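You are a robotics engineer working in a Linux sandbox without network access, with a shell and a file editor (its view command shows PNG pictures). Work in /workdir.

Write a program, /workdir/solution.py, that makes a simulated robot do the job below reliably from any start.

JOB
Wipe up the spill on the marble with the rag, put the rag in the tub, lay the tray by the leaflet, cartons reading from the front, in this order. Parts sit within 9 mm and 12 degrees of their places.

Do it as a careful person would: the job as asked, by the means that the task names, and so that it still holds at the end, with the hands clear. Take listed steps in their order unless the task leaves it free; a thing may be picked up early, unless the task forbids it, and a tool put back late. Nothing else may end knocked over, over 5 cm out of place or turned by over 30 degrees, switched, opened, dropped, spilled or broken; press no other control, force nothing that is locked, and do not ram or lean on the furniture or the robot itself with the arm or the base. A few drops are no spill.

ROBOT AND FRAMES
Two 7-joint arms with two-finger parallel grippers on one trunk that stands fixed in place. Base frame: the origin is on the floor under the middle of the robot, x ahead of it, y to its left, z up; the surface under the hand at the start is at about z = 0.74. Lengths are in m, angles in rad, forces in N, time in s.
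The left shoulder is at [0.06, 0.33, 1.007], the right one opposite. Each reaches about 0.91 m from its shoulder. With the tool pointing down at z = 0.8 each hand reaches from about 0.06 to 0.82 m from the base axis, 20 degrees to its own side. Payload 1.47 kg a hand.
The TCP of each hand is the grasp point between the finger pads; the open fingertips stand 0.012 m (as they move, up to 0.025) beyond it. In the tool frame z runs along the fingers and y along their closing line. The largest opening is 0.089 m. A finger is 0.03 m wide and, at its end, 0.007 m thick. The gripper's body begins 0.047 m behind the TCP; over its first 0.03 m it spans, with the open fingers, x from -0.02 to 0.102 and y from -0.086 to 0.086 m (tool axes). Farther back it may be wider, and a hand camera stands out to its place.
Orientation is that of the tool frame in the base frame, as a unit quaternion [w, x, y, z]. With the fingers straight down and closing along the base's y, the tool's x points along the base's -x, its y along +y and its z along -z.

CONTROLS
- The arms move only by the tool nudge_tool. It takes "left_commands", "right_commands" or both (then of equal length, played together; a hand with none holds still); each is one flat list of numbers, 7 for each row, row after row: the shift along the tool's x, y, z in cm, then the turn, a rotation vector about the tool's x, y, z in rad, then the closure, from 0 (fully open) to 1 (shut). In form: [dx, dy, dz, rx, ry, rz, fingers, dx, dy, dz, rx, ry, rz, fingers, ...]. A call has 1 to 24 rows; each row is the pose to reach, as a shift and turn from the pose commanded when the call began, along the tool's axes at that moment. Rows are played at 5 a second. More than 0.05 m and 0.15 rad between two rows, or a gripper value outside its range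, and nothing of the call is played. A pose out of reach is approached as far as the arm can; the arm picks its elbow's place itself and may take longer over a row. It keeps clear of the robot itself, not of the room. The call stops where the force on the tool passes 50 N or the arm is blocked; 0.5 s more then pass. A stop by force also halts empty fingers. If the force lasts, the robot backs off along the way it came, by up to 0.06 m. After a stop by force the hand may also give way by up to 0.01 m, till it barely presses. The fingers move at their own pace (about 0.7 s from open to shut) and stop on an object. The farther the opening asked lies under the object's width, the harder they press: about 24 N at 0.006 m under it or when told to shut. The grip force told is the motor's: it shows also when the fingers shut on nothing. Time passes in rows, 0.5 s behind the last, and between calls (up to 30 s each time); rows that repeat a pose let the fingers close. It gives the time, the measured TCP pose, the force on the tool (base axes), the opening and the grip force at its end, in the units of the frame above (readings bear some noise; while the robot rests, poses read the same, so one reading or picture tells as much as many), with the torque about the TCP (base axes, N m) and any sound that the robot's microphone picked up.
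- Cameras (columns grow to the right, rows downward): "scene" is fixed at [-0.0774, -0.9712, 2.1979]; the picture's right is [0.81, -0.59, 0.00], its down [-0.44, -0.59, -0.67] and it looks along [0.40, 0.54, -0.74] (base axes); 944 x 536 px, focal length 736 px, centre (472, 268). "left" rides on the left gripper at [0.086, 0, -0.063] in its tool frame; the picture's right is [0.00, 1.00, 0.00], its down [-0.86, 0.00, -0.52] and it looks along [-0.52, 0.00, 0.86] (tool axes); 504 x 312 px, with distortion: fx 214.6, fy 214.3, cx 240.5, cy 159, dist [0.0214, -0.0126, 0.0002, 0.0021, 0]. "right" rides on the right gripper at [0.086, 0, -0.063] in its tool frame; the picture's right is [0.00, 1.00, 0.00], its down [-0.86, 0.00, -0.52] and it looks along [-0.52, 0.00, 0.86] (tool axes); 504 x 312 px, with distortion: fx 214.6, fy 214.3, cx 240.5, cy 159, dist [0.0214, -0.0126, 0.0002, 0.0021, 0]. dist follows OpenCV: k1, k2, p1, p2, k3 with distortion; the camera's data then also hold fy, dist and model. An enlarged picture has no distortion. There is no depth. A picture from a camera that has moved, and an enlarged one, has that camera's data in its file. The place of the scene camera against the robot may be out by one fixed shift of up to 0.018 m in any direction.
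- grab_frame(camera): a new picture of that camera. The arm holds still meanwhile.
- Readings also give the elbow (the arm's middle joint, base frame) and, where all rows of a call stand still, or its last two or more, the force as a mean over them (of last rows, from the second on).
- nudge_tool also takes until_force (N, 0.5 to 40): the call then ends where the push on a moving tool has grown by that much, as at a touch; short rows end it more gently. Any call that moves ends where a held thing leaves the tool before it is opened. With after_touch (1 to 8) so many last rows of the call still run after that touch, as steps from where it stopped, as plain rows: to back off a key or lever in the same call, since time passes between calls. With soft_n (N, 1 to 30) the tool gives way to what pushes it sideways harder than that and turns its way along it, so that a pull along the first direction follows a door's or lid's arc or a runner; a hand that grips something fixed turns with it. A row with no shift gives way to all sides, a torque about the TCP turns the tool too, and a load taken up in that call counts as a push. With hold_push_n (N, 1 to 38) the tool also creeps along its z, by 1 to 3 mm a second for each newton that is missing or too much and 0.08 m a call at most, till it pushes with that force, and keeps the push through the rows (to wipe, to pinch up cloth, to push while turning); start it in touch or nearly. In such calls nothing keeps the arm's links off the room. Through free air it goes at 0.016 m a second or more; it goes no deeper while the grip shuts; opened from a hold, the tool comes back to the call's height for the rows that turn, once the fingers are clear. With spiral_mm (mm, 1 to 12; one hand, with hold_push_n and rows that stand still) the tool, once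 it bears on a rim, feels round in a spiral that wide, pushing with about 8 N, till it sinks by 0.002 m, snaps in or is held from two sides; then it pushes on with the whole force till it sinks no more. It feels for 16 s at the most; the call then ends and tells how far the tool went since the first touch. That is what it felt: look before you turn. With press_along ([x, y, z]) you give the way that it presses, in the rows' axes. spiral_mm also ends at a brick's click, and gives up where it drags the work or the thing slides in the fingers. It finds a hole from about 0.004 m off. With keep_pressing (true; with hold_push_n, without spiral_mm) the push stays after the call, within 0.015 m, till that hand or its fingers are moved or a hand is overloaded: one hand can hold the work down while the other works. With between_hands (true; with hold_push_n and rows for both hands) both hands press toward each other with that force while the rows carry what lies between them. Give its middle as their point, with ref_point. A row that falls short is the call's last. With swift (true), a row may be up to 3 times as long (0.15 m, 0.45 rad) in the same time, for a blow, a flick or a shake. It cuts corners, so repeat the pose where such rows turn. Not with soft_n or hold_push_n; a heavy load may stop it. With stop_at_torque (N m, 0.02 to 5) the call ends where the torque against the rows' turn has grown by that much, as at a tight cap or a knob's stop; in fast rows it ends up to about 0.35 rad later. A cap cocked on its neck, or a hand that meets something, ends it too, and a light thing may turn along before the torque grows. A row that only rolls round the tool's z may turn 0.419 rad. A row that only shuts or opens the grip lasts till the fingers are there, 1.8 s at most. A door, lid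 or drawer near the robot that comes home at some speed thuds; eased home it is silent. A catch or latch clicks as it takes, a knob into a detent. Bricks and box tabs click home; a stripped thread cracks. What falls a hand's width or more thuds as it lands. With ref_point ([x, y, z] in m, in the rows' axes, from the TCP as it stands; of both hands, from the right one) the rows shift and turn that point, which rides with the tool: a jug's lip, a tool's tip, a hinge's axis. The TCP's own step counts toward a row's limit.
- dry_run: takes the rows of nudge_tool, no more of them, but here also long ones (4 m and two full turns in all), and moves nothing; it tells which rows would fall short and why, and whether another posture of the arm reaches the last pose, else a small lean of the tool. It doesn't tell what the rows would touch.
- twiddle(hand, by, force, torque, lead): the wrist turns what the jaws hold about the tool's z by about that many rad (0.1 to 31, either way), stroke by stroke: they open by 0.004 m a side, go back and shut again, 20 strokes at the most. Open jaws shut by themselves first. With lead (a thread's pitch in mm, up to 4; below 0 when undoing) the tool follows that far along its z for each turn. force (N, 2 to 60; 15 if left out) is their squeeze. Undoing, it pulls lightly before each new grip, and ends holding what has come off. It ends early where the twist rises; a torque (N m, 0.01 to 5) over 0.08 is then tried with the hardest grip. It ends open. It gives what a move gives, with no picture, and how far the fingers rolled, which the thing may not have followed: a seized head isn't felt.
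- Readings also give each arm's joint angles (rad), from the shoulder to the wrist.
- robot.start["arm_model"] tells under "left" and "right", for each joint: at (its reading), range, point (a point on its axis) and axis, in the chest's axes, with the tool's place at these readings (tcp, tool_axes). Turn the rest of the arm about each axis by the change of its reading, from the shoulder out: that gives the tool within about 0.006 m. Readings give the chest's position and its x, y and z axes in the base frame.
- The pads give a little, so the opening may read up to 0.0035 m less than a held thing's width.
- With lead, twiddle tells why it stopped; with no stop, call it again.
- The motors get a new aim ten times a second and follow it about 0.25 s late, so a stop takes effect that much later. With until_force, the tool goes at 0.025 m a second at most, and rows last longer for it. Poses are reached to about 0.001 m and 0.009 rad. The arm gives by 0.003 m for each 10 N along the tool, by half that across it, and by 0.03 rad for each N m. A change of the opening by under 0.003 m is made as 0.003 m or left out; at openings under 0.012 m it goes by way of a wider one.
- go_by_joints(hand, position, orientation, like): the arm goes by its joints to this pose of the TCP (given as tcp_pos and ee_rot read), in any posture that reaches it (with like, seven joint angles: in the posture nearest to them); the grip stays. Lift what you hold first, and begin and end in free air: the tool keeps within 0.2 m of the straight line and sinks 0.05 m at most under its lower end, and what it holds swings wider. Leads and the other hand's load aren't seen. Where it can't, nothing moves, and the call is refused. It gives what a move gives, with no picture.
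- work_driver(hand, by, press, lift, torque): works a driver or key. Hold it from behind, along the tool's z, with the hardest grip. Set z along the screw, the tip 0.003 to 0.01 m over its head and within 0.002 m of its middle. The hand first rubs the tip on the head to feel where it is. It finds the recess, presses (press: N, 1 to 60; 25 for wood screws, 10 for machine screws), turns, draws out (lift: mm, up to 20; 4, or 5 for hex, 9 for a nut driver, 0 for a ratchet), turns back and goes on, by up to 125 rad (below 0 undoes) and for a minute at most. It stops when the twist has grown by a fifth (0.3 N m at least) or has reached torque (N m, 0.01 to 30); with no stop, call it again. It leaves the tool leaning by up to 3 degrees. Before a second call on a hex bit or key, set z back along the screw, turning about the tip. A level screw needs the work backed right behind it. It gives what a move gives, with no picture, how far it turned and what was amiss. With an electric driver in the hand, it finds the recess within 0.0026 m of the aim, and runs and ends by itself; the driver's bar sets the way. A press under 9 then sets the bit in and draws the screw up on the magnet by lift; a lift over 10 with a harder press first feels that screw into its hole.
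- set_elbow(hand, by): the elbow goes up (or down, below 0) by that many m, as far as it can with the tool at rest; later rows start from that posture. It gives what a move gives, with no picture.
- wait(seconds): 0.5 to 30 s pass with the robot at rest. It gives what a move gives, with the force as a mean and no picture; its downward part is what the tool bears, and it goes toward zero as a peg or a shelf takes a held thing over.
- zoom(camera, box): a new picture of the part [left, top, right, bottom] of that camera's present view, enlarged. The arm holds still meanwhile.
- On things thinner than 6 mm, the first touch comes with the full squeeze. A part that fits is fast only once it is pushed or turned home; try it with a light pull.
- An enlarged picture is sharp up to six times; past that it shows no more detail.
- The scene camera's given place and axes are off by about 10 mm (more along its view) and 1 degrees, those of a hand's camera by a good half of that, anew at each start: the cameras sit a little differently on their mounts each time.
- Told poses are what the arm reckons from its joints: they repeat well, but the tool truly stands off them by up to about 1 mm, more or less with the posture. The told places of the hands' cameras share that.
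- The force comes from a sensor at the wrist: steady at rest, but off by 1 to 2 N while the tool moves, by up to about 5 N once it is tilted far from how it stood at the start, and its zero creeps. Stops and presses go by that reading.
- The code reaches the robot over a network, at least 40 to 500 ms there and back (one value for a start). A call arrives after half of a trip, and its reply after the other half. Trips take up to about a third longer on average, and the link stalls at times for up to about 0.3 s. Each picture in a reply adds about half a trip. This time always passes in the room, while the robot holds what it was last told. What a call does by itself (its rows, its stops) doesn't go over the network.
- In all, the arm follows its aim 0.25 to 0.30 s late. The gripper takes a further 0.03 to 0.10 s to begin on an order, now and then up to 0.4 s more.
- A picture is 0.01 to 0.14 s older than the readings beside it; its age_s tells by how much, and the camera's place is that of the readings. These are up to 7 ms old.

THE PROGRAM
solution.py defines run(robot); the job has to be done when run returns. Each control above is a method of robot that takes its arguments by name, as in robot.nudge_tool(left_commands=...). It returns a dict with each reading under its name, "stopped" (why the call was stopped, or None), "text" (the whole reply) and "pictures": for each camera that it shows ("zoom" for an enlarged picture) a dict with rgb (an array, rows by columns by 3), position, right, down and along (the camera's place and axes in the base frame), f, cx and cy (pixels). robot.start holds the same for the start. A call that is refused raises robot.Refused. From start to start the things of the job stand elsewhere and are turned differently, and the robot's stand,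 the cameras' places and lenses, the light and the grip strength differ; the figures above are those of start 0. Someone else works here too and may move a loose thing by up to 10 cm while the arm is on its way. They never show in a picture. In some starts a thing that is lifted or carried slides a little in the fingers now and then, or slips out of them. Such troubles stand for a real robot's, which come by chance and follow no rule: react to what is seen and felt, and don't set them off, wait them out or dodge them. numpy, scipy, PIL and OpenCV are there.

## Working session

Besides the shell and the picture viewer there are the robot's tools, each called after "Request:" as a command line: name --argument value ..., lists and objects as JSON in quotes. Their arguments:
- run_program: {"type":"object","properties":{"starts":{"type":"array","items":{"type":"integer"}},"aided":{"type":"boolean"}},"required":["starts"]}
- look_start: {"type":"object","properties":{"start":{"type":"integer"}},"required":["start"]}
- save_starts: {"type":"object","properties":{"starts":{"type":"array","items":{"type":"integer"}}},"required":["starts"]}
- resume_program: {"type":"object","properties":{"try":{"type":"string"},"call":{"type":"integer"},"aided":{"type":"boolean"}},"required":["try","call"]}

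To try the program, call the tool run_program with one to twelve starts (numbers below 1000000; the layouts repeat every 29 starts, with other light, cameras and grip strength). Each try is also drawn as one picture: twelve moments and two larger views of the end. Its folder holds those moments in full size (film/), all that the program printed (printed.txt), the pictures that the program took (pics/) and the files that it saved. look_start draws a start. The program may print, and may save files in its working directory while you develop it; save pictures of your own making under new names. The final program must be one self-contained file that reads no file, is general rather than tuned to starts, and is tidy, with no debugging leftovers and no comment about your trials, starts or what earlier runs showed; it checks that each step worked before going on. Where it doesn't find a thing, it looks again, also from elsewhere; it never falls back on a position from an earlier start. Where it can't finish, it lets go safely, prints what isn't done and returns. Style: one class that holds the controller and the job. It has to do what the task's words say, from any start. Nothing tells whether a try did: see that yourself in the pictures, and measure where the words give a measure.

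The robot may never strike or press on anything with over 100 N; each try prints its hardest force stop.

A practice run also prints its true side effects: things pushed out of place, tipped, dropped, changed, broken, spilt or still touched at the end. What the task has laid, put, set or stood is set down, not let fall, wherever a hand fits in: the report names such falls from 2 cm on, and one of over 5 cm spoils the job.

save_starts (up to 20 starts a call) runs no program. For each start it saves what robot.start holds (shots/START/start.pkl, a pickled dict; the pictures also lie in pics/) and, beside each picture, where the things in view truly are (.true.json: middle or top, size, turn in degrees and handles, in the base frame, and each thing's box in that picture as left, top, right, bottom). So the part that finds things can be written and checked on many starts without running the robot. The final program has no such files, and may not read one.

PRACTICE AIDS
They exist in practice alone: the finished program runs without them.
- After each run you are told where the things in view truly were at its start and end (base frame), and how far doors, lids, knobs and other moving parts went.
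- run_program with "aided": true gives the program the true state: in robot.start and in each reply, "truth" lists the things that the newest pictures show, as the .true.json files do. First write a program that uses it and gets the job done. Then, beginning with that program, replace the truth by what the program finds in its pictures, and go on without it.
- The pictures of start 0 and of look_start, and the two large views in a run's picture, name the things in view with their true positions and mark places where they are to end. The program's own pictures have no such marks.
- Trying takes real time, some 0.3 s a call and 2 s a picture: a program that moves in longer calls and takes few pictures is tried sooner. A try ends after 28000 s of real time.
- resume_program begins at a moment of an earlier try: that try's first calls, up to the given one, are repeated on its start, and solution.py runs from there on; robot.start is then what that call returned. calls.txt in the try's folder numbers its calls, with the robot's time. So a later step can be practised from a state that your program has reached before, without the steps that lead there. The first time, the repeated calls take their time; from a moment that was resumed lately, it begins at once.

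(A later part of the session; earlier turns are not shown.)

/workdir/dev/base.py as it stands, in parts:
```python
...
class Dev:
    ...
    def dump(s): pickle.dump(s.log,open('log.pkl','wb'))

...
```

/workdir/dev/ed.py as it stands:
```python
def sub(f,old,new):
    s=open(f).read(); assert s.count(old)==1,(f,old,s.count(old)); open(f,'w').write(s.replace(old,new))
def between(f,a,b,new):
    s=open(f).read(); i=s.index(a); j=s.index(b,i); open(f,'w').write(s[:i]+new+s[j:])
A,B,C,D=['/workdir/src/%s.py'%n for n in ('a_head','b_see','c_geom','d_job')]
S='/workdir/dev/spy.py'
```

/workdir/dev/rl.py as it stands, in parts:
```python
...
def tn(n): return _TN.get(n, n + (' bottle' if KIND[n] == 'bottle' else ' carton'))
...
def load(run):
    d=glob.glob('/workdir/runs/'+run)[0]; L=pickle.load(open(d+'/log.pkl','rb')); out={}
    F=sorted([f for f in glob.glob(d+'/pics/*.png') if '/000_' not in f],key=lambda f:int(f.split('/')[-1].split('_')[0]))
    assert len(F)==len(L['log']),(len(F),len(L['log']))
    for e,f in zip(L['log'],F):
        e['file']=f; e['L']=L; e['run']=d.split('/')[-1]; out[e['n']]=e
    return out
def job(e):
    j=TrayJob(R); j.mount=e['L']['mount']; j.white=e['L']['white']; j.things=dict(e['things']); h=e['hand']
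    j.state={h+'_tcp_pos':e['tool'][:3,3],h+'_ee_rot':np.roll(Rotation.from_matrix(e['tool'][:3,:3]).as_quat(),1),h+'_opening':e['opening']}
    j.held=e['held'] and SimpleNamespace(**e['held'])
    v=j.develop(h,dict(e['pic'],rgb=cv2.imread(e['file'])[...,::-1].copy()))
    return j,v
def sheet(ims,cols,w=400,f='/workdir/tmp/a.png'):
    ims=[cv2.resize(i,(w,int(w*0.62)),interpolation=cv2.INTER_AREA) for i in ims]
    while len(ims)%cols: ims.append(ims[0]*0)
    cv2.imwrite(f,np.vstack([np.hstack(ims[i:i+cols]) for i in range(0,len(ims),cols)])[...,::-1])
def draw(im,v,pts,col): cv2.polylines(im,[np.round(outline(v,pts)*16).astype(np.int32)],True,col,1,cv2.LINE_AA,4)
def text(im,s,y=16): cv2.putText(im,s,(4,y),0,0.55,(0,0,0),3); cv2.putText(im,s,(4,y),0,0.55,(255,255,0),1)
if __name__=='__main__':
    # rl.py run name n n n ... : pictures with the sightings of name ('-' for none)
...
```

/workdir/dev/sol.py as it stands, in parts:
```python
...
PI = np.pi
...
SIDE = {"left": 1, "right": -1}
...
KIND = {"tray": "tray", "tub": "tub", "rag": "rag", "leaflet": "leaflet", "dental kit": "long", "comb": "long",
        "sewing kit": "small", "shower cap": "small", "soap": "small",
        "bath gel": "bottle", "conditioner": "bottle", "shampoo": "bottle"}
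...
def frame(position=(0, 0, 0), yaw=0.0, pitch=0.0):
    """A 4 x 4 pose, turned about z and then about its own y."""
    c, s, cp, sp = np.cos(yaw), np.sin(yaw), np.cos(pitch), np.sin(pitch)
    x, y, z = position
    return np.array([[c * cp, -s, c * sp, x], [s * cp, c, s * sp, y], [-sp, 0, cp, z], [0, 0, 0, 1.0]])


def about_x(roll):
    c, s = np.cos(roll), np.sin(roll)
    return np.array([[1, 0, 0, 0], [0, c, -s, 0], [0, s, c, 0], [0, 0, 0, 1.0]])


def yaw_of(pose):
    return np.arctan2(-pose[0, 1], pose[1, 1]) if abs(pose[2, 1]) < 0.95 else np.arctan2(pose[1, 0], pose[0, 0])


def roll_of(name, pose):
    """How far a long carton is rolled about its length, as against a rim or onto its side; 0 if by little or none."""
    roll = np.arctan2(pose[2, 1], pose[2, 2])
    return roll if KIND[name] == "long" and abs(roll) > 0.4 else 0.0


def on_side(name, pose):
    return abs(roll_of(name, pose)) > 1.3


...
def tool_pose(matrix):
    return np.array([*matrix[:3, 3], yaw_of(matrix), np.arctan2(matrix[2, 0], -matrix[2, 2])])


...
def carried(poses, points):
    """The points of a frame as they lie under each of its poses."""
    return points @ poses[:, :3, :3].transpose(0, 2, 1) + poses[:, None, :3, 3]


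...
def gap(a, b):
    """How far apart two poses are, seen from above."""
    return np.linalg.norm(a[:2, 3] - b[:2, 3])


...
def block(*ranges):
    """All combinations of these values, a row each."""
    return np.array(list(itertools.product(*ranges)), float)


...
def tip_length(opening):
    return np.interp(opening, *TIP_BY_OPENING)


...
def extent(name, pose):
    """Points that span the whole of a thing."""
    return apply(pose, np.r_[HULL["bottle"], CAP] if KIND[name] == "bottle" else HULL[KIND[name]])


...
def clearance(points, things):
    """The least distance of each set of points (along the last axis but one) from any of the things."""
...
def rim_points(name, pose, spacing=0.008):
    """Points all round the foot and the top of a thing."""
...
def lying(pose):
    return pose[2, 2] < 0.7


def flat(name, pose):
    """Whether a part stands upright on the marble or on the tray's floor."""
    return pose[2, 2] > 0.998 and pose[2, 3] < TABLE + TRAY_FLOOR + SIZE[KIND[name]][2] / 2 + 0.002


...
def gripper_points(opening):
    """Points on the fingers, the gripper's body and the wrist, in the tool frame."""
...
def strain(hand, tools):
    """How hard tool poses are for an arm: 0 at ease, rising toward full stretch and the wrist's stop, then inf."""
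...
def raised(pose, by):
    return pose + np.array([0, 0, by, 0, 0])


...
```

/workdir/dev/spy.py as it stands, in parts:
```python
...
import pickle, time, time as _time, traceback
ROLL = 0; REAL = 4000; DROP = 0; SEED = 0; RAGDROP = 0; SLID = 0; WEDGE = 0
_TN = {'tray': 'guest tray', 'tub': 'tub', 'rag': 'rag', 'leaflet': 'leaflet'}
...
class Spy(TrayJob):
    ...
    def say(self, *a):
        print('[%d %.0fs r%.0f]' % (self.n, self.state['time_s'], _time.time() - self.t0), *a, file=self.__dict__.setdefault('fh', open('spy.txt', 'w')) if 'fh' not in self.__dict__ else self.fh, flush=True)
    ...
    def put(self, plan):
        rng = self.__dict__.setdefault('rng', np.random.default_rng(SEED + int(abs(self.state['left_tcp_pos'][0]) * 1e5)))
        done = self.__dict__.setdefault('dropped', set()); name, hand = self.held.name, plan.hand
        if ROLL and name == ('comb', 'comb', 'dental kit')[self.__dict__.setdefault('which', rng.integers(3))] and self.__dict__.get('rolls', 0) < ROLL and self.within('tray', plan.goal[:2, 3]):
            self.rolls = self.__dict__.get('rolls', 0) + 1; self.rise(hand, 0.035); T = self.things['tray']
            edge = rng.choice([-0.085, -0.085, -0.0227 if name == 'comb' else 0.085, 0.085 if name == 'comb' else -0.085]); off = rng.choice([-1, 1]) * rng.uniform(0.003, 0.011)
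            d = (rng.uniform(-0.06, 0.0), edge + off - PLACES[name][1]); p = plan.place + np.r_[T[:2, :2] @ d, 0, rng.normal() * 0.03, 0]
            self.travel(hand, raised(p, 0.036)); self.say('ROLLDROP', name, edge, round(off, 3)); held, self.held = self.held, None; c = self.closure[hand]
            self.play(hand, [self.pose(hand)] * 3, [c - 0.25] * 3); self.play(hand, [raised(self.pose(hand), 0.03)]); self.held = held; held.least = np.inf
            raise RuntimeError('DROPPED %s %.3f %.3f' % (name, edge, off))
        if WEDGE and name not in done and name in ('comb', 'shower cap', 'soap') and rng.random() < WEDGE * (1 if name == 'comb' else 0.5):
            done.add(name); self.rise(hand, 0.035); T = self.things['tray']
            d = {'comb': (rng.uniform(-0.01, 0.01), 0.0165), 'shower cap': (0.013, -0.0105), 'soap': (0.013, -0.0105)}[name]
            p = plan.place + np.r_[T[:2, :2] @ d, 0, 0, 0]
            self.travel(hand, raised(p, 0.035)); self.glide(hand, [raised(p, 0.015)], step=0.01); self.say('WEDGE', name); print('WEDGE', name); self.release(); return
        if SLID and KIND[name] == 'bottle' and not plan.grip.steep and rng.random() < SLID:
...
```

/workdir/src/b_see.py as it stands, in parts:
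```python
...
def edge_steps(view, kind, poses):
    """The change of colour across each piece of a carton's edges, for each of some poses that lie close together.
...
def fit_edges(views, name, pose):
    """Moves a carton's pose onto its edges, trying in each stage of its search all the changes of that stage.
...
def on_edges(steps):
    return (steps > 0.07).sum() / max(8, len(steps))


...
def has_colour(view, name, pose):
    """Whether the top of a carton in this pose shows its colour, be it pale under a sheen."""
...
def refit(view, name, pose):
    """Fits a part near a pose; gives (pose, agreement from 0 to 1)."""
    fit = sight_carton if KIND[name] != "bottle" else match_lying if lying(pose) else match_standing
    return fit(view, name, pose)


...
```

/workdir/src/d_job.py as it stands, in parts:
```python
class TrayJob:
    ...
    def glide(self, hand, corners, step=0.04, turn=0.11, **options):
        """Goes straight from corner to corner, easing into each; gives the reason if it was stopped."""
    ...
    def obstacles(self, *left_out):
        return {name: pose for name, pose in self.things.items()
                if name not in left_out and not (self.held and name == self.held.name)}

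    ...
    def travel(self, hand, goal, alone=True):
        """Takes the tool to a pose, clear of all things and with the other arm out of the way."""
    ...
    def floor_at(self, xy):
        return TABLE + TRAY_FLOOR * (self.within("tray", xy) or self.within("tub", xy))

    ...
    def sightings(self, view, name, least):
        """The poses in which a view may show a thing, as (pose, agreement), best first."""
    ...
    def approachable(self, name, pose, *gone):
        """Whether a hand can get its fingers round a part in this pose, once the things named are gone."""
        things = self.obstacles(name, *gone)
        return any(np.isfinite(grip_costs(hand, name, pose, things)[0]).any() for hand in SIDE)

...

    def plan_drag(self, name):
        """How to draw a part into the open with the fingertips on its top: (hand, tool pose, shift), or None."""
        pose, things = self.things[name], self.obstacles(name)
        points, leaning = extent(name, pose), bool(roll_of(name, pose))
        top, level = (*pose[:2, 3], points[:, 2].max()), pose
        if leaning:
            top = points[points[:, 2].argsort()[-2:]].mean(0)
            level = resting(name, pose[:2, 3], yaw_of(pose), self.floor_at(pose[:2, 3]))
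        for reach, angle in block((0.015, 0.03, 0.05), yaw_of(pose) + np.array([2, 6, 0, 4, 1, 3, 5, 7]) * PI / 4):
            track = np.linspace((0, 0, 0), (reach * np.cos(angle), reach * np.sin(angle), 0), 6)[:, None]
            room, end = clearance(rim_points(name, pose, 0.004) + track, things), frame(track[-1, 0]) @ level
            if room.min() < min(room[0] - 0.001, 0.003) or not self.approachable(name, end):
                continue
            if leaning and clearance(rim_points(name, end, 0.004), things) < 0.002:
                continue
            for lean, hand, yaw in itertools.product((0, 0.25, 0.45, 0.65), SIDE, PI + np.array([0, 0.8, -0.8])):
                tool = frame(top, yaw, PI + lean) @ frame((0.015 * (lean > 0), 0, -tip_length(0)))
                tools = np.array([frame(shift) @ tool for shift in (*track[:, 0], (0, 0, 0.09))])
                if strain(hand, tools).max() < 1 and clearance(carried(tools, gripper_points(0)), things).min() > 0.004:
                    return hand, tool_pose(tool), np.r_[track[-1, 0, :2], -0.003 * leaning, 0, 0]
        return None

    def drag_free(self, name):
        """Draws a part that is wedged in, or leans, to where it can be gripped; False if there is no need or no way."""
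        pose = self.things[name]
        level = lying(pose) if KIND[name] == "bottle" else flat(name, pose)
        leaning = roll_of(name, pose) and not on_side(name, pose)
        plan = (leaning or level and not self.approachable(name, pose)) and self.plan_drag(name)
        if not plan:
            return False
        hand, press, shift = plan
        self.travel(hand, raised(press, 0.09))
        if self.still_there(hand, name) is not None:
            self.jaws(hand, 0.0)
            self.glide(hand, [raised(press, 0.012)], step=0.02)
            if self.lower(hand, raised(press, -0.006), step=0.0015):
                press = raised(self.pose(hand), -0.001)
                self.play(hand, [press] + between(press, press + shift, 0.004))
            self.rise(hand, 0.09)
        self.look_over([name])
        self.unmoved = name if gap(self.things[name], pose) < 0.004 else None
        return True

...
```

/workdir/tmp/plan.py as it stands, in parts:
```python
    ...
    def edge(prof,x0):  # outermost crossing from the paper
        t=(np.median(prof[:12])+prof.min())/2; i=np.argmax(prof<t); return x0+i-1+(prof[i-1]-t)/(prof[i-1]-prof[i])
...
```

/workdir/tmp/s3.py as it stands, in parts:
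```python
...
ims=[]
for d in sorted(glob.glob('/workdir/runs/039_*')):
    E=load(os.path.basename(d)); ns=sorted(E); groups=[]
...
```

```bash
cd /workdir && python - <<'E'
import sys; sys.path.insert(0,'dev')
from ed import *
between(D,'    def plan_drag(self, name):','        if not plan:\n            return False\n        hand, press',
'''    def plan_drag(self, name):
        """How to draw a part into the open with the fingertips on its top: (hand, tool pose, shift), or None.

        A carton that leans is rolled off its prop by a short pull at its upper edge."""
        pose, things = self.things[name], self.obstacles(name)
        points, leaning = extent(name, pose), roll_of(name, pose)
        top, ways = (*pose[:2, 3], points[:, 2].max()), block((0.015, 0.03, 0.05), np.arange(8) * PI / 4)
        if leaning:
            top, ways = points[points[:, 2].argsort()[-2:]].mean(0), block((0.02,), np.sign(leaning) * PI * np.r_[-0.5, 0.5])
        for reach, angle in ways + (0, yaw_of(pose)):
            track = np.linspace((0, 0, 0), (reach * np.cos(angle), reach * np.sin(angle), 0), 6)[:, None]
            room, end = clearance(rim_points(name, pose, 0.004) + track, things), frame(track[-1, 0]) @ pose
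            if room.min() < min(room[0] - 0.001, 0.003) or not (leaning or self.approachable(name, end)):
                continue
            for lean, hand, yaw in itertools.product((0, 0.25, 0.45, 0.65), SIDE, PI + np.array([0, 0.8, -0.8])):
                tool = frame(top, yaw, PI + lean) @ frame((0.015 * (lean > 0), 0, -tip_length(0)))
                tools = np.array([frame(shift) @ tool for shift in (*track[:, 0], (0, 0, 0.09))])
                if strain(hand, tools).max() < 1 and clearance(carried(tools, gripper_points(0)), things).min() > 0.004:
                    return hand, tool_pose(tool), np.r_[track[-1, 0], 0, 0]
        return None

    def drag_free(self, name):
        """Draws a part that is wedged in, or leans, to where it can be gripped; False if there is no need or no way."""
        pose = self.things[name]
        level = lying(pose) if KIND[name] == "bottle" else flat(name, pose)
        leaning = roll_of(name, pose) and not on_side(name, pose)
        plan = (leaning or level and not self.approachable(name, pose)) and self.plan_drag(name)
''')
sub(D,'''            top, ways = points[points[:, 2].argsort()[-2:]].mean(0), block((0.02,), np.sign(leaning) * PI * np.r_[-0.5, 0.5])
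''','''            top = points[points[:, 2].argsort()[-2:]].mean(0)
            ways = block((0.02,), np.sign(leaning) * np.array([-PI / 2, PI / 2]))
''')
# harness: more kinds of drop, also along the tray's end, and lower drops that tend to lean
sub(S,'''            self.travel(hand, raised(p, 0.036)); self.say('ROLLDROP\'''','''            self.travel(hand, raised(p, 0.036))
            if rng.random() < LOW: self.glide(hand, [raised(p, rng.uniform(0.019, 0.026))], step=0.01)
            self.say('ROLLDROP\'''')
sub(S,'ROLL = 0; REAL','LOW = 0.6; ROLL = 0; REAL')
E
./mk.sh roll 700 1; awk 'length>120{print FILENAME": "FNR}' src/*.py
```

```text
  259 src/a_head.py   369 src/b_see.py   259 src/c_geom.py   954 src/d_job.py  1841 total src/b_see.py: 192
src/d_job.py: 299
```

Request:
run_program --starts '[1,5,7,9,12,14,20,23]' --aided true

```text
start 1: the program ran to its end; ended at 455 s after 297 calls; force stops 0; side effects: none; picture: runs/041_start1/film.png
truly, at the start (base frame, m): rag middle [0.558, -0.202, 0.751], its own corners [[0.521, -0.137, 0.743], [0.513, -0.154, 0.745], [0.494, -0.154, 0.743], [0.511, -0.141, 0.758]], 30% lying open; tub top [0.728, -0.25, 0.744], turned -90.0 degrees; guest tray middle [0.617, 0.202, 0.748], turned -87.0 degrees; dental kit carton middle [0.44, 0.47, 0.749], turned -119.0 degrees; comb carton middle [0.572, 0.536, 0.749], turned -62.0 degrees; soap carton middle [0.754, 0.559, 0.749], turned 164.0 degrees; shower cap carton middle [0.674, 0.414, 0.749], turned -93.0 degrees; sewing kit carton middle [0.757, 0.433, 0.749], turned -111.0 degrees; shampoo bottle middle [0.77, 0.229, 0.769], turned 53.0 degrees; conditioner bottle middle [0.756, 0.037, 0.769], turned 91.0 degrees; bath gel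 bottle middle [0.723, -0.004, 0.769], turned 18.0 degrees; tub middle [0.728, -0.25, 0.76], turned -90.0 degrees
truly, at the end (base frame, m): rag middle [0.558, -0.202, 0.751], its own corners [[0.521, -0.137, 0.743], [0.513, -0.154, 0.745], [0.494, -0.154, 0.743], [0.511, -0.141, 0.758]], 30% lying open; tub top [0.728, -0.25, 0.744], turned -90.0 degrees; guest tray middle [0.617, 0.202, 0.748], turned -87.0 degrees; dental kit carton middle [0.61, 0.18, 0.752], turned -87.0 degrees; comb carton middle [0.564, 0.177, 0.752], turned -87.0 degrees; soap carton middle [0.754, 0.559, 0.749], turned 164.0 degrees; shower cap carton middle [0.674, 0.414, 0.749], turned -93.0 degrees; sewing kit carton middle [0.757, 0.433, 0.749], turned -111.0 degrees; shampoo bottle middle [0.77, 0.229, 0.769], turned 53.0 degrees; conditioner bottle middle [0.756, 0.037, 0.769], turned 91.0 degrees; bath gel bottle middle [0.723, -0.004, 0.769], turned 18.0 degrees
done: finding the things
done: wiping up the spill
done: putting the rag in the tub
DROPPED dental kit -0.085 -0.004
EX 90/90 TIP DROPPED dental kit -0.085 0.004
EX -90/90 TIP DROPPED dental kit 0.085 -0.010
EX 90/90 TIP done: laying the tray
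TRUE -87.0 dental -0,1 0 t0 | comb 0,1 0 t0 | sewing -312,108 -24 t0 | shower -231,24 -6 t0 | soap -304,111 -109 t0 | bath g 317,143  t0 | condit 278,130  t0 | shampo 87,106  t0
NEAR ['77:looks dental 4 FAIL', '142:looks dental 4 FAIL', '202:looks dental 4 FAIL', '237:notthere dental'] cal [np.float64(0.29), np.float64(0.32)] calls 297 pics 123 sim 454.9 real 502

start 5: the program ran to its end; ended at 435 s after 272 calls; force stops 0; side effects: none; picture: runs/041_start5/film.png
truly, at the start (base frame, m): rag middle [0.558, -0.302, 0.751], its own corners [[0.521, -0.237, 0.743], [0.513, -0.254, 0.745], [0.494, -0.254, 0.743], [0.511, -0.241, 0.758]], 30% lying open; tub top [0.735, -0.243, 0.744], turned 78.0 degrees; guest tray middle [0.605, 0.102, 0.748], turned -84.0 degrees; dental kit carton middle [0.439, 0.4, 0.749], turned -88.0 degrees; comb carton middle [0.558, 0.422, 0.749], turned -93.0 degrees; soap carton middle [0.761, 0.494, 0.749], turned -100.0 degrees; shower cap carton middle [0.639, 0.304, 0.749], turned -75.0 degrees; sewing kit carton middle [0.752, 0.334, 0.749], turned -56.0 degrees; shampoo bottle middle [0.74, 0.02, 0.769], turned -125.0 degrees; conditioner bottle middle [0.585, -0.13, 0.769], turned -108.0 degrees; bath gel bottle middle [0.793, 0.111, 0.769], turned 26.0 degrees
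truly, at the end (base frame, m): rag middle [0.558, -0.302, 0.751], its own corners [[0.521, -0.237, 0.743], [0.513, -0.254, 0.745], [0.494, -0.254, 0.743], [0.511, -0.241, 0.758]], 30% lying open; tub top [0.735, -0.243, 0.744], turned 78.0 degrees; guest tray middle [0.605, 0.102, 0.748], turned -84.0 degrees; dental kit carton middle [0.598, 0.078, 0.752], turned -83.0 degrees; comb carton middle [0.552, 0.073, 0.752], turned -83.0 degrees; soap carton middle [0.761, 0.494, 0.749], turned -100.0 degrees; shower cap carton middle [0.639, 0.304, 0.749], turned -75.0 degrees; sewing kit carton middle [0.752, 0.334, 0.749], turned -56.0 degrees; shampoo bottle middle [0.74, 0.02, 0.769], turned -125.0 degrees; conditioner bottle middle [0.585, -0.13, 0.769], turned -108.0 degrees; bath gel bottle middle [0.793, 0.111, 0.769], turned 26.0 degrees
done: finding the things
done: wiping up the spill
done: putting the rag in the tub
DROPPED comb -0.085 0.010
EX 90/90 TIP DROPPED comb -0.023 0.003
DROPPED comb -0.023 -0.011
DRAG comb True
done: laying the tray
TRUE -84.0 dental 1,-1 1 t0 | comb 1,-1 1 t0 | sewing -304,126 28 t0 | shower -219,11 9 t0 | soap -329,152 -16 t0 | bath g 117,236  t0 | condit 335,-44  t0 | shampo 202,78  t0
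NEAR ['101:looks comb 4 FAIL', '168:looks dental 4 FAIL', '191:notthere comb'] cal [np.float64(0.19), np.float64(0.22)] calls 272 pics 102 sim 434.8 real 459

start 7: the program ran to its end; ended at 502 s after 286 calls; force stops 0; side effects: none; picture: runs/041_start7/film.png
truly, at the start (base frame, m): rag middle [0.558, -0.302, 0.751], its own corners [[0.521, -0.237, 0.743], [0.513, -0.254, 0.745], [0.494, -0.254, 0.743], [0.511, -0.241, 0.758]], 30% lying open; tub top [0.745, -0.251, 0.744], turned 86.0 degrees; guest tray middle [0.596, 0.087, 0.748], turned -87.0 degrees; dental kit carton middle [0.429, 0.394, 0.749], turned -78.0 degrees; comb carton middle [0.556, 0.367, 0.749], turned -77.0 degrees; soap carton middle [0.739, 0.483, 0.749], turned -117.0 degrees; shower cap carton middle [0.678, 0.31, 0.749], turned -114.0 degrees; sewing kit carton middle [0.661, 0.398, 0.749], turned -88.0 degrees; shampoo bottle middle [0.781, -0.106, 0.769], turned -161.0 degrees; conditioner bottle middle [0.752, 0.224, 0.769], turned -48.0 degrees; bath gel bottle middle [0.727, -0.091, 0.769], turned 63.0 degrees
truly, at the end (base frame, m): rag middle [0.558, -0.302, 0.751], its own corners [[0.521, -0.237, 0.743], [0.513, -0.254, 0.745], [0.494, -0.254, 0.743], [0.511, -0.241, 0.758]], 30% lying open; guest tray middle [0.596, 0.087, 0.748], turned -87.0 degrees; dental kit carton middle [0.589, 0.064, 0.752], turned -86.0 degrees; comb carton middle [0.542, 0.058, 0.752], turned -87.0 degrees; soap carton middle [0.739, 0.483, 0.749], turned -117.0 degrees; shower cap carton middle [0.678, 0.31, 0.749], turned -114.0 degrees; sewing kit carton middle [0.661, 0.398, 0.749], turned -88.0 degrees; conditioner bottle middle [0.752, 0.224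, 0.769], turned -48.0 degrees; bath gel bottle middle [0.727, -0.091, 0.769], turned 63.0 degrees
done: finding the things
done: wiping up the spill
done: putting the rag in the tub
DROPPED comb 0.085 0.008
EX 90/90 TIP DROPPED comb 0.085 -0.005
EX -90/90 TIP DROPPED comb -0.023 0.010
done: laying the tray
TRUE -87.0 dental 1,1 1 t0 | comb 4,-0 0 t0 | sewing -396,37 -1 t0 | shower -240,50 -27 t0 | soap -343,120 -30 t0 | bath g 291,170  t0 | condit -23,163  t0 | shampo 308,127  t0
NEAR ['101:looks comb 4 FAIL', '163:looks comb 4 FAIL', '200:notthere comb', '239:looks dental 4 FAIL'] cal [np.float64(0.21), np.float64(0.24)] calls 286 pics 119 sim 501.6 real 545

start 9: the program ran to its end; ended at 614 s after 316 calls; force stops 0; side effects: none; picture: runs/041_start9/film.png
truly, at the start (base frame, m): rag middle [0.558, -0.302, 0.751], its own corners [[0.521, -0.237, 0.743], [0.513, -0.254, 0.745], [0.494, -0.254, 0.743], [0.511, -0.241, 0.758]], 30% lying open; tub top [0.731, -0.303, 0.744], turned -83.0 degrees; guest tray middle [0.542, 0.134, 0.748], turned -2.0 degrees; dental kit carton middle [0.418, 0.328, 0.749], turned -126.0 degrees; comb carton middle [0.571, 0.404, 0.749], turned -102.0 degrees; soap carton middle [0.722, 0.513, 0.749], turned -57.0 degrees; shower cap carton middle [0.726, 0.282, 0.749], turned -62.0 degrees; sewing kit carton middle [0.674, 0.43, 0.749], turned -81.0 degrees; shampoo bottle middle [0.644, -0.046, 0.769], turned -161.0 degrees; conditioner bottle middle [0.796, -0.096, 0.769], turned 82.0 degrees; bath gel bottle middle [0.703, -0.061, 0.769], turned 97.0 degrees; tub middle [0.731, -0.303, 0.76], turned -83.0 degrees
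truly, at the end (base frame, m): rag middle [0.558, -0.302, 0.751], its own corners [[0.521, -0.237, 0.743], [0.513, -0.254, 0.745], [0.494, -0.254, 0.743], [0.511, -0.241, 0.758]], 30% lying open; guest tray middle [0.541, 0.132, 0.748], turned -90.0 degrees; dental kit carton middle [0.533, 0.109, 0.752], turned -89.0 degrees; comb carton middle [0.485, 0.109, 0.752], turned -89.0 degrees; soap carton middle [0.722, 0.513, 0.749], turned -57.0 degrees; shower cap carton middle [0.726, 0.282, 0.749], turned -62.0 degrees; sewing kit carton middle [0.674, 0.43, 0.749], turned -81.0 degrees; shampoo bottle middle [0.644, -0.046, 0.769], turned -161.0 degrees; conditioner bottle middle [0.796, -0.096, 0.769], turned 82.0 degrees; bath gel bottle middle [0.703, -0.061, 0.769], turned 97.0 degrees
done: finding the things
done: wiping up the spill
done: putting the rag in the tub
DROPPED comb -0.085 0.007
EX 90/90 TIP DROPPED comb -0.085 0.005
EX 90/90 TIP DROPPED comb 0.085 -0.010
EX 90/90 TIP done: laying the tray
TRUE -90.0 dental 1,1 1 t0 | comb 1,-1 1 t0 | sewing -387,89 9 t0 | shower -172,141 28 t0 | soap -336,137 33 t0 | bath g 299,210  t0 | condit 334,255  t0 | shampo 284,55  t0
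NEAR ['115:looks comb 4 FAIL', '184:looks comb 4 FAIL', '253:looks comb 4 FAIL'] cal [np.float64(0.28), np.float64(0.19)] calls 316 pics 116 sim 614.0 real 618

start 12: the program ran to its end; ended at 594 s after 381 calls; force stops 0; side effects: none; picture: runs/041_start12/film.png
truly, at the start (base frame, m): rag middle [0.558, -0.252, 0.751], its own corners [[0.521, -0.187, 0.743], [0.513, -0.204, 0.745], [0.494, -0.204, 0.743], [0.511, -0.191, 0.758]], 30% lying open; tub top [0.728, -0.3, 0.744], turned -90.0 degrees; guest tray middle [0.636, 0.206, 0.748], turned 171.0 degrees; dental kit carton middle [0.478, 0.437, 0.749], turned -66.0 degrees; comb carton middle [0.572, 0.442, 0.749], turned -91.0 degrees; soap carton middle [0.737, 0.56, 0.749], turned 28.0 degrees; shower cap carton middle [0.644, 0.378, 0.749], turned -91.0 degrees; sewing kit carton middle [0.777, 0.418, 0.749], turned -87.0 degrees; shampoo bottle middle [0.824, -0.13, 0.769], turned -137.0 degrees; conditioner bottle middle [0.511, -0.074, 0.769], turned -86.0 degrees; bath gel bottle middle [0.655, -0.037, 0.769], turned 26.0 degrees; tub middle [0.728, -0.3, 0.76], turned -90.0 degrees
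truly, at the end (base frame, m): rag middle [0.558, -0.252, 0.751], its own corners [[0.521, -0.187, 0.743], [0.513, -0.204, 0.745], [0.494, -0.204, 0.743], [0.511, -0.191, 0.758]], 30% lying open; tub top [0.728, -0.3, 0.744], turned -90.0 degrees; guest tray middle [0.623, 0.178, 0.748], turned 90.0 degrees; dental kit carton middle [0.614, 0.156, 0.752], turned -90.0 degrees; comb carton middle [0.568, 0.157, 0.752], turned -90.0 degrees; soap carton middle [0.737, 0.56, 0.749], turned 28.0 degrees; shower cap carton middle [0.644, 0.378, 0.749], turned -91.0 degrees; sewing kit carton middle [0.777, 0.418, 0.749], turned -87.0 degrees; shampoo bottle middle [0.824, -0.13, 0.769], turned -137.0 degrees; conditioner bottle middle [0.511, -0.074, 0.769], turned -86.0 degrees; bath gel bottle middle [0.655, -0.037, 0.769], turned 26.0 degrees
done: finding the things
done: wiping up the spill
done: putting the rag in the tub
DROPPED comb 0.085 0.011
EX -90/90 TIP DROPPED comb -0.085 -0.009
EX 26/90 DRAG comb True
EX 26/90 DRAG comb True
EX -90/90 TIP DROPPED comb 0.085 -0.009
EX -90/90 TIP done: laying the tray
TRUE 90.0 dental -0,-0 0 t0 | comb -1,-0 0 t0 | sewing -329,110 3 t0 | shower -222,-23 -1 t0 | soap -337,70 118 t0 | bath g 321,80  t0 | condit 358,-112  t0 | shampo 414,153  t0
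NEAR ['117:looks comb 4 FAIL', '180:looks comb 4 FAIL', '196:notthere comb', '212:looks comb 4 FAIL', '249:looks comb 4 FAIL', '320:looks comb 4 FAIL'] cal [np.float64(0.21), np.float64(0.23)] calls 381 pics 164 sim 594.2 real 620

start 14: the program ran to its end; ended at 521 s after 271 calls; force stops 0; side effects: none; picture: runs/041_start14/film.png
truly, at the start (base frame, m): rag middle [0.608, -0.302, 0.751], its own corners [[0.571, -0.237, 0.743], [0.563, -0.254, 0.745], [0.544, -0.254, 0.743], [0.561, -0.241, 0.758]], 30% lying open; tub top [0.778, -0.35, 0.744], turned -90.0 degrees; guest tray middle [0.663, 0.105, 0.748], turned 27.0 degrees; dental kit carton middle [0.567, 0.435, 0.749], turned -103.0 degrees; comb carton middle [0.642, 0.375, 0.749], turned -95.0 degrees; soap carton middle [0.824, 0.358, 0.749], turned -96.0 degrees; shower cap carton middle [0.719, 0.344, 0.749], turned -98.0 degrees; sewing kit carton middle [0.724, 0.437, 0.749], turned -76.0 degrees; shampoo bottle middle [0.677, -0.21, 0.769], turned 18.0 degrees; conditioner bottle middle [0.593, -0.109, 0.769], turned -25.0 degrees; bath gel bottle middle [0.715, -0.101, 0.769], turned 28.0 degrees
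truly, at the end (base frame, m): rag middle [0.608, -0.302, 0.751], its own corners [[0.571, -0.237, 0.743], [0.563, -0.254, 0.745], [0.544, -0.254, 0.743], [0.561, -0.241, 0.758]], 30% lying open; tub top [0.778, -0.35, 0.744], turned -90.0 degrees; guest tray middle [0.651, 0.091, 0.748], turned 82.0 degrees; dental kit carton middle [0.642, 0.07, 0.752], turned -98.0 degrees; comb carton middle [0.595, 0.076, 0.752], turned -98.0 degrees; soap carton middle [0.824, 0.358, 0.749], turned -96.0 degrees; shower cap carton middle [0.719, 0.344, 0.749], turned -98.0 degrees; sewing kit carton middle [0.724, 0.437, 0.749], turned -76.0 degrees; shampoo bottle middle [0.677, -0.21, 0.769], turned 18.0 degrees; conditioner bottle middle [0.593, -0.109, 0.769], turned -25.0 degrees; bath gel bottle middle [0.715, -0.101, 0.769], turned 28.0 degrees
done: finding the things
done: wiping up the spill
done: putting the rag in the tub
the left hand found no way to [0.74 0.1  0.81]
DROPPED comb -0.085 -0.004
EX -90/90 TIP DROPPED comb -0.085 0.004
EX 90/90 TIP done: laying the tray
TRUE 82.0 dental 0,3 0 t0 | comb 1,2 0 t0 | sewing -442,-20 22 t0 | shower -282,-12 0 t0 | soap -243,90 2 t0 | bath g 287,138  t0 | condit 312,-30  t0 | shampo 400,20  t0
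NEAR ['137:looks comb 4 FAIL', '203:looks comb 4 FAIL', '237:notthere comb'] cal [np.float64(0.21), np.float64(0.19)] calls 271 pics 110 sim 520.5 real 525

start 20: the program ran to its end; ended at 536 s after 286 calls; force stops 0; side effects: none; picture: runs/041_start20/film.png
truly, at the start (base frame, m): rag middle [0.558, -0.302, 0.751], its own corners [[0.521, -0.237, 0.743], [0.513, -0.254, 0.745], [0.494, -0.254, 0.743], [0.511, -0.241, 0.758]], 30% lying open; tub top [0.728, -0.35, 0.744], turned -90.0 degrees; guest tray middle [0.633, 0.081, 0.748], turned -82.0 degrees; dental kit carton middle [0.498, 0.408, 0.749], turned -111.0 degrees; comb carton middle [0.592, 0.399, 0.749], turned -93.0 degrees; soap carton middle [0.74, 0.501, 0.749], turned -87.0 degrees; shower cap carton middle [0.734, 0.293, 0.749], turned -102.0 degrees; sewing kit carton middle [0.758, 0.39, 0.749], turned -21.0 degrees; shampoo bottle middle [0.78, -0.045, 0.769], turned -97.0 degrees; conditioner bottle middle [0.535, -0.145, 0.769], turned 36.0 degrees; bath gel bottle middle [0.727, -0.176, 0.769], turned -38.0 degrees
truly, at the end (base frame, m): rag middle [0.558, -0.302, 0.751], its own corners [[0.521, -0.237, 0.743], [0.513, -0.254, 0.745], [0.494, -0.254, 0.743], [0.511, -0.241, 0.758]], 30% lying open; tub top [0.728, -0.35, 0.744], turned -90.0 degrees; guest tray middle [0.633, 0.081, 0.748], turned -82.0 degrees; dental kit carton middle [0.628, 0.059, 0.752], turned -82.0 degrees; comb carton middle [0.592, 0.399, 0.749], turned -93.0 degrees; soap carton middle [0.74, 0.501, 0.749], turned -87.0 degrees; shower cap carton middle [0.734, 0.293, 0.749], turned -102.0 degrees; sewing kit carton middle [0.758, 0.39, 0.749], turned -21.0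 degrees; shampoo bottle middle [0.78, -0.045, 0.769], turned -97.0 degrees; conditioner bottle middle [0.535, -0.145, 0.769], turned 36.0 degrees; bath gel bottle middle [0.727, -0.176, 0.769], turned -38.0 degrees
done: finding the things
done: wiping up the spill
done: putting the rag in the tub
DROPPED dental kit -0.085 0.007
EX 90/90 TIP DROPPED dental kit -0.085 0.011
EX 90/90 TIP DROPPED dental kit -0.085 0.007
EX 90/90 TIP stopped, because the dental kit could not be brought to its place; not done: laying the tray
TRUE -82.0 dental -1,1 0 t0 | comb -343,59 -11 t0 | sewing -378,123 61 t0 | shower -218,86 -20 t0 | soap -356,120 -5 t0 | bath g 374,105  t0 | condit 316,-128  t0 | shampo 251,80  t0
NEAR ['81:looks dental 4 FAIL', '118:notthere dental', '155:looks dental 4 FAIL', '191:notthere dental', '227:looks dental 4 FAIL', '262:notthere dental'] cal [np.float64(0.24), np.float64(0.22)] calls 286 pics 114 sim 535.4 real 529

start 23: the program ran to its end; ended at 435 s after 250 calls; force stops 0; side effects: none; picture: runs/041_start23/film.png
truly, at the start (base frame, m): rag middle [0.558, -0.302, 0.751], its own corners [[0.521, -0.237, 0.743], [0.513, -0.254, 0.745], [0.494, -0.254, 0.743], [0.511, -0.241, 0.758]], 30% lying open; tub top [0.728, -0.35, 0.744], turned -90.0 degrees; guest tray middle [0.57, 0.121, 0.748], turned -88.0 degrees; dental kit carton middle [0.428, 0.407, 0.749], turned -111.0 degrees; comb carton middle [0.541, 0.424, 0.749], turned -89.0 degrees; soap carton middle [0.775, 0.485, 0.749], turned -77.0 degrees; shower cap carton middle [0.714, 0.201, 0.749], turned -77.0 degrees; sewing kit carton middle [0.675, 0.404, 0.749], turned -137.0 degrees; shampoo bottle middle [0.583, -0.133, 0.769], turned -122.0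 degrees; conditioner bottle middle [0.792, 0.222, 0.769], turned -8.0 degrees; bath gel bottle middle [0.791, -0.207, 0.769], turned 95.0 degrees; tub middle [0.728, -0.35, 0.76], turned -90.0 degrees
truly, at the end (base frame, m): rag middle [0.558, -0.302, 0.751], its own corners [[0.521, -0.237, 0.743], [0.513, -0.254, 0.745], [0.494, -0.254, 0.743], [0.511, -0.241, 0.758]], 30% lying open; guest tray middle [0.57, 0.121, 0.748], turned -88.0 degrees; dental kit carton middle [0.563, 0.097, 0.752], turned -87.0 degrees; comb carton middle [0.516, 0.096, 0.752], turned -87.0 degrees; soap carton middle [0.775, 0.485, 0.749], turned -77.0 degrees; shower cap carton middle [0.715, 0.201, 0.749], turned -79.0 degrees; sewing kit carton middle [0.675, 0.404, 0.749], turned -137.0 degrees; shampoo bottle middle [0.583, -0.133, 0.769], turned -122.0 degrees; conditioner bottle middle [0.792, 0.222, 0.769], turned -8.0 degrees
done: finding the things
done: wiping up the spill
done: putting the rag in the tub
DROPPED comb -0.023 0.005
DROPPED comb 0.085 0.010
EX 90/90 TIP DROPPED comb -0.023 0.004
done: laying the tray
TRUE -88.0 dental 2,1 1 t0 | comb 1,0 1 t0 | sewing -368,71 -49 t0 | shower -97,104 9 t0 | soap -312,174 11 t0 | bath g 442,257  t0 | condit 13,225  t0 | shampo 360,-44  t0
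NEAR ['96:looks dental 4 FAIL', '145:looks comb 4 FAIL', '205:looks dental 4 FAIL'] cal [np.float64(0.23), np.float64(0.21)] calls 250 pics 99 sim 434.8 real 453
```

```bash
cd /workdir && grep -n -B3 -A3 "notthere" runs/041_start20/spy.txt | head -16 | cut -c1-170; grep -n "EXAMINE\|DRAG" runs/041_start12/spy.txt | cut -c1-170; PYTHONPATH=dev:$PYTHONPATH python - <<'E'
from rl import *
ims=[]
for run,name,ns in (('041_start20','dental kit',[118]),('041_start14','comb',[237]),('041_start7','comb',[200]),('041_start12','comb',None)):
    E=load(run)
    if ns is None: ns=[n for n in E if 'examine' in E[n]['where'] and 'zoom' in E[n]['file'] and 180<n<225]
    for n in ns:
        e=E[n]; j,v=job(e); im=(255*(v.rgb/255.)**0.7).astype(np.uint8)
        if 'zoom' not in e['file']:
            p,a=refit(v,name,j.things[name]); print(run,n,a,on_edges(fit_edges([v],name,j.things[name])[1]),has_colour(v,name,p),gap(p,j.things[name])); draw(im,v,extent(name,p),(255,0,0))
        text(im,'%s %d'%(run,n)); ims.append(im)
sheet(ims,3,w=540)
E
```

```text
57-[109 208s r214]  find dental kit missed
58-[113 213s r222]   locate right dental kit at [0.38  0.036] err [ 0.7 -1.5] 0.2 tilt 0
59-[113 213s r222] pick dental kit right [0.383 0.011 0.776 4.855 0.45 ] -> [0.63  0.033 0.779 4.848 0.45 ] cost 0.3
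60:[118 222s r229] NEAR notthere dental
61-[119 225s r231]   picked False 0.0452 [0.068, -0.005, 0.634, 2.384, 0.693, 0.625, -1.557]
62-[119 225s r231]  find dental kit 
63-[123 229s r237]   locate right dental kit at [0.38  0.037] err [ 0.6 -1. ] 0.2 tilt 0
--
84-[182 343s r342]  find dental kit missed
85-[186 347s r347]   locate right dental kit at [0.377 0.038] err [ 0.1 -1.4] -0.3 tilt 0
86-[186 347s r347] pick dental kit right [0.38  0.012 0.776 4.829 0.45 ] -> [0.632 0.031 0.779 4.843 0.45 ] cost 0.3
87:[191 356s r353] NEAR notthere dental
88-[192 359s r354]   picked False 0.0452 [1.36, -0.019, -0.648, 2.398, 0.667, 0.599, -1.497]
89-[192 359s r354]  find dental kit 
90-[196 364s r360]   locate right dental kit at [0.377 0.038] err [ 0.4 -1. ] -0.3 tilt 0
--
68:[126 194s r210]   EXAMINE comb -90 at [0.733 0.214] err [0.3 0.6] -0.4 tilt 90 LYING PROPPED z 0.754/0.754 tilt 90
90:[191 293s r312]   EXAMINE comb 26 at [0.518 0.181] err [5.2 0.7] -179.8 tilt 90 PROPPED z 0.754/0.754 tilt 26
91:[191 293s r312] DRAG comb ('left', array([ 0.509,  0.181,  0.793,  3.142, -0.   ]), array([-0.02, -0.  ,  0.  ,  0.  ,  0.  ]))
102:[223 344s r362]   EXAMINE comb 26 at [0.518 0.181] err [5.2 0.8] -179.7 tilt 90 PROPPED z 0.754/0.754 tilt 26
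103:[223 344s r362] DRAG comb ('left', array([ 0.509,  0.181,  0.793,  3.142, -0.   ]), array([-0.02, -0.  ,  0.  ,  0.  ,  0.  ]))
114:[261 408s r430]   EXAMINE comb -90 at [0.507 0.181] err [0.3 0.8] -179.9 tilt 90 LYING PROPPED z 0.754/0.754 tilt 90
137:[329 514s r541]   EXAMINE comb -90 at [0.676 0.213] err [0.9 0.3] -179.9 tilt 90 LYING PROPPED z 0.757/0.757 tilt 90
041_start20 118 0.8292682926829268 0.8292682926829268 True 0.015100000000000004
041_start14 237 0.0 0.04 False 0.05366669316810711
041_start7 200 0.0 0.17391304347826086 False 0.0644973596498506
```

View /workdir/tmp/a.png

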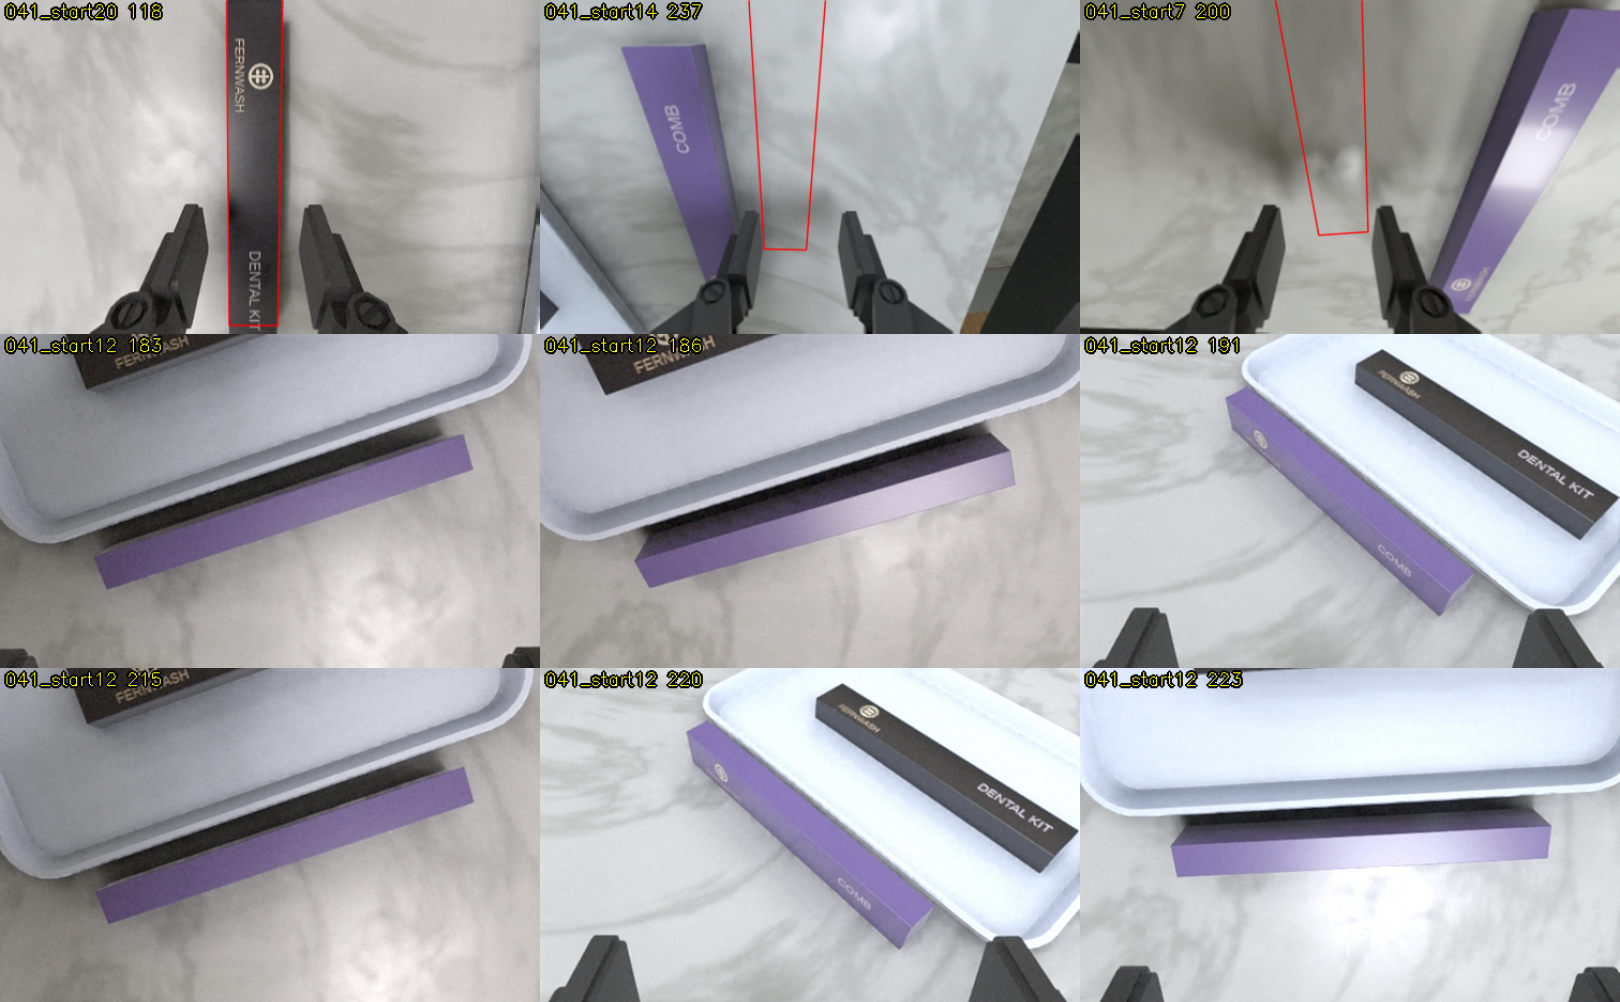

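```bash
cd /workdir && cat > tmp/s4.py <<'E'
from rl import *
import os,re,pickle
from multiprocessing import Pool
ROLLS=(0, *np.outer((1, -1), (0.45, 0.65, 0.85, 1.1, PI / 2)).ravel())
def groups(d):
    E=load(os.path.basename(d)); ns=sorted(E); out=[]
    lines=[l for l in open(d+'/spy.txt') if 'EXAMINE' in l]
    for l in lines:
        end=int(l[1:].split()[0]); name='comb' if 'EXAMINE comb' in l else 'dental kit'
        g=[n for n in ns if n<=end and 'examine' in E[n]['where']]
        snaps=[n for n in g if 'zoom' not in E[n]['file']][-3:]
        out.append((d,name,snaps,[n+1 if n+1 in g else n for n in snaps]))
    return out
def work(a):
    d,name,snaps,zs=a; E=load(os.path.basename(d))
    G=[]
    for n in snaps:
        j,v=job(E[n]); G+=[s[0] for s in j.sightings(v,name,0.3)[:1]]
    V=[job(E[n])[1] for n in zs]; t=E[zs[-1]]['truth'][tn(name)]
    if not G: return None
    floor=j.floor_at(G[0][:2,3]); res=[]
    for g in G:
        for roll in ROLLS:
            z=floor+(0.028*abs(np.sin(roll))+0.018*np.cos(roll))/2
            pose,steps=fit_edges(V,name,frame((*g[:2,3],z),yaw_of(g))@about_x(roll))
            res.append((roll,pose,[tuple(x[0] if x.ndim>1 else x for x in edge_steps(v,'long',pose[None])) for v in V]))
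    return d[-11:],zs[-1],name,t,res
if __name__=='__main__':
    A=[g for d in sorted(glob.glob('/workdir/runs/039_*')+glob.glob('/workdir/runs/041_*')+glob.glob('/workdir/runs/040_*')) for g in groups(d)]
    with Pool(6) as p: R_=p.map(work,A)
    pickle.dump([r for r in R_ if r],open('/workdir/tmp/rolls.pkl','wb'))
E
nproc; time PYTHONPATH=dev:$PYTHONPATH OMP_NUM_THREADS=1 python tmp/s4.py; cat > tmp/s5.py <<'E'
import pickle,numpy as np
R=pickle.load(open('/workdir/tmp/rolls.pkl','rb'))
def mk(cap,pw,inner):
    def f(parts):
        s=np.concatenate([st[seen&(outer|inner)] for st,seen,outer in parts])
        return (np.minimum(s,cap)/cap).__pow__(pw).sum()/max(100,len(s))
    return f
V={'cur':mk(1,.5,False),'c.5':mk(.5,.5,False),'c.25':mk(.25,.5,False),'c.15':mk(.15,.5,False),'in1':mk(1,.5,True),'in.25':mk(.25,.5,True),'in.15':mk(.15,.5,True)}
print(' '*32,*['%6s'%k for k in V])
for d,n,name,t,res in R:
    tilt=t['tilt']; tilt=min(tilt,180-tilt); row=[]
    for k,f in V.items():
        good=max(f(p) for r,pose,p in res if abs(abs(np.degrees(r))-tilt)<15); bad=max(f(p) for r,pose,p in res if abs(abs(np.degrees(r))-tilt)>=15 and not (tilt==90 and abs(r)>1))
        row.append('%6.3f'%(good-bad))
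    print('%-12s %4d %-8s %4d '%(d,n,name[:6],t['tilt']),*row)
E
python tmp/s5.py
```

```text
2
                                    cur    c.5   c.25   c.15    in1  in.25  in.15
039_start16    93 dental      1   0.215  0.148  0.055  0.051  0.220  0.209  0.185
/039_start2    90 dental     90   0.071  0.143  0.149  0.124  0.102  0.198  0.154
/039_start2   155 dental     90   0.069  0.140  0.126  0.103  0.112  0.152  0.117
/039_start2   220 dental     90   0.186  0.202  0.193  0.155  0.124  0.147  0.127
/039_start2   248 dental     90   0.229  0.247  0.223  0.190  0.147  0.172  0.151
039_start23   109 comb       90   0.161  0.198  0.160  0.129  0.194  0.234  0.199
039_start23   151 comb      180   0.034  0.029  0.024 -0.008  0.114  0.156  0.150
/039_start3   107 comb       90   0.090  0.198  0.277  0.214  0.115  0.257  0.188
/039_start3   170 comb       90   0.192  0.279  0.228  0.166  0.148  0.178  0.130
/039_start3   236 comb       90   0.179  0.252  0.219  0.162  0.150  0.224  0.170
/039_start4    89 dental     90   0.179  0.204  0.188  0.150  0.160  0.119  0.103
/039_start4   165 dental     90   0.232  0.257  0.229  0.175  0.191  0.180  0.136
/039_start7   114 dental      0  -0.025 -0.039 -0.012 -0.055 -0.071 -0.057 -0.062
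40_start306    57 comb       35   0.268  0.319  0.290  0.246  0.161  0.235  0.211
40_start306   102 comb       90   0.204  0.278  0.266  0.177  0.117  0.154  0.111
/041_start1    86 dental     90   0.162  0.226  0.187  0.140  0.096  0.151  0.123
/041_start1   151 dental     90   0.139  0.135  0.108  0.061  0.160  0.112  0.074
/041_start1   211 dental     90   0.225  0.207  0.180  0.136  0.134  0.131  0.090
041_start12   126 comb       90   0.174  0.219  0.169  0.104  0.164  0.206  0.152
041_start12   191 comb       90  -0.054 -0.011 -0.009  0.024 -0.031 -0.011  0.003
041_start12   223 comb       90  -0.015  0.025  0.033  0.066 -0.040  0.017  0.026
041_start12   261 comb       90   0.095  0.142  0.132  0.101  0.083  0.071  0.057
041_start12   329 comb       90   0.161  0.215  0.157  0.112  0.120  0.152  0.119
041_start14   146 comb       90   0.079  0.178  0.191  0.148  0.138  0.205  0.164
041_start14   212 comb       90   0.085  0.172  0.191  0.151  0.089  0.146  0.106
041_start20    93 dental     90   0.119  0.148  0.153  0.152  0.173  0.139  0.125
041_start20   165 dental     90   0.199  0.235  0.221  0.167  0.181  0.168  0.131
041_start20   236 dental     90   0.167  0.195  0.175  0.121  0.198  0.140  0.095
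041_start23   154 comb       90   0.139  0.161  0.122  0.075  0.137  0.175  0.133
/041_start5   113 comb       90   0.081  0.133  0.146  0.134  0.035  0.080  0.084
/041_start7   110 comb       90   0.174  0.262  0.169  0.089  0.147  0.188  0.148
/041_start7   172 comb       90   0.199  0.249  0.205  0.176  0.138  0.190  0.162
/041_start9   128 comb       90   0.039  0.057  0.081  0.085  0.032  0.050  0.046
/041_start9   196 comb       90   0.019  0.038  0.032  0.045  0.024  0.003 -0.025
/041_start9   267 comb       90   0.079  0.103  0.141  0.145  0.034  0.054  0.051
real	1m32.529s
user	2m38.990s
sys	0m21.380s
```

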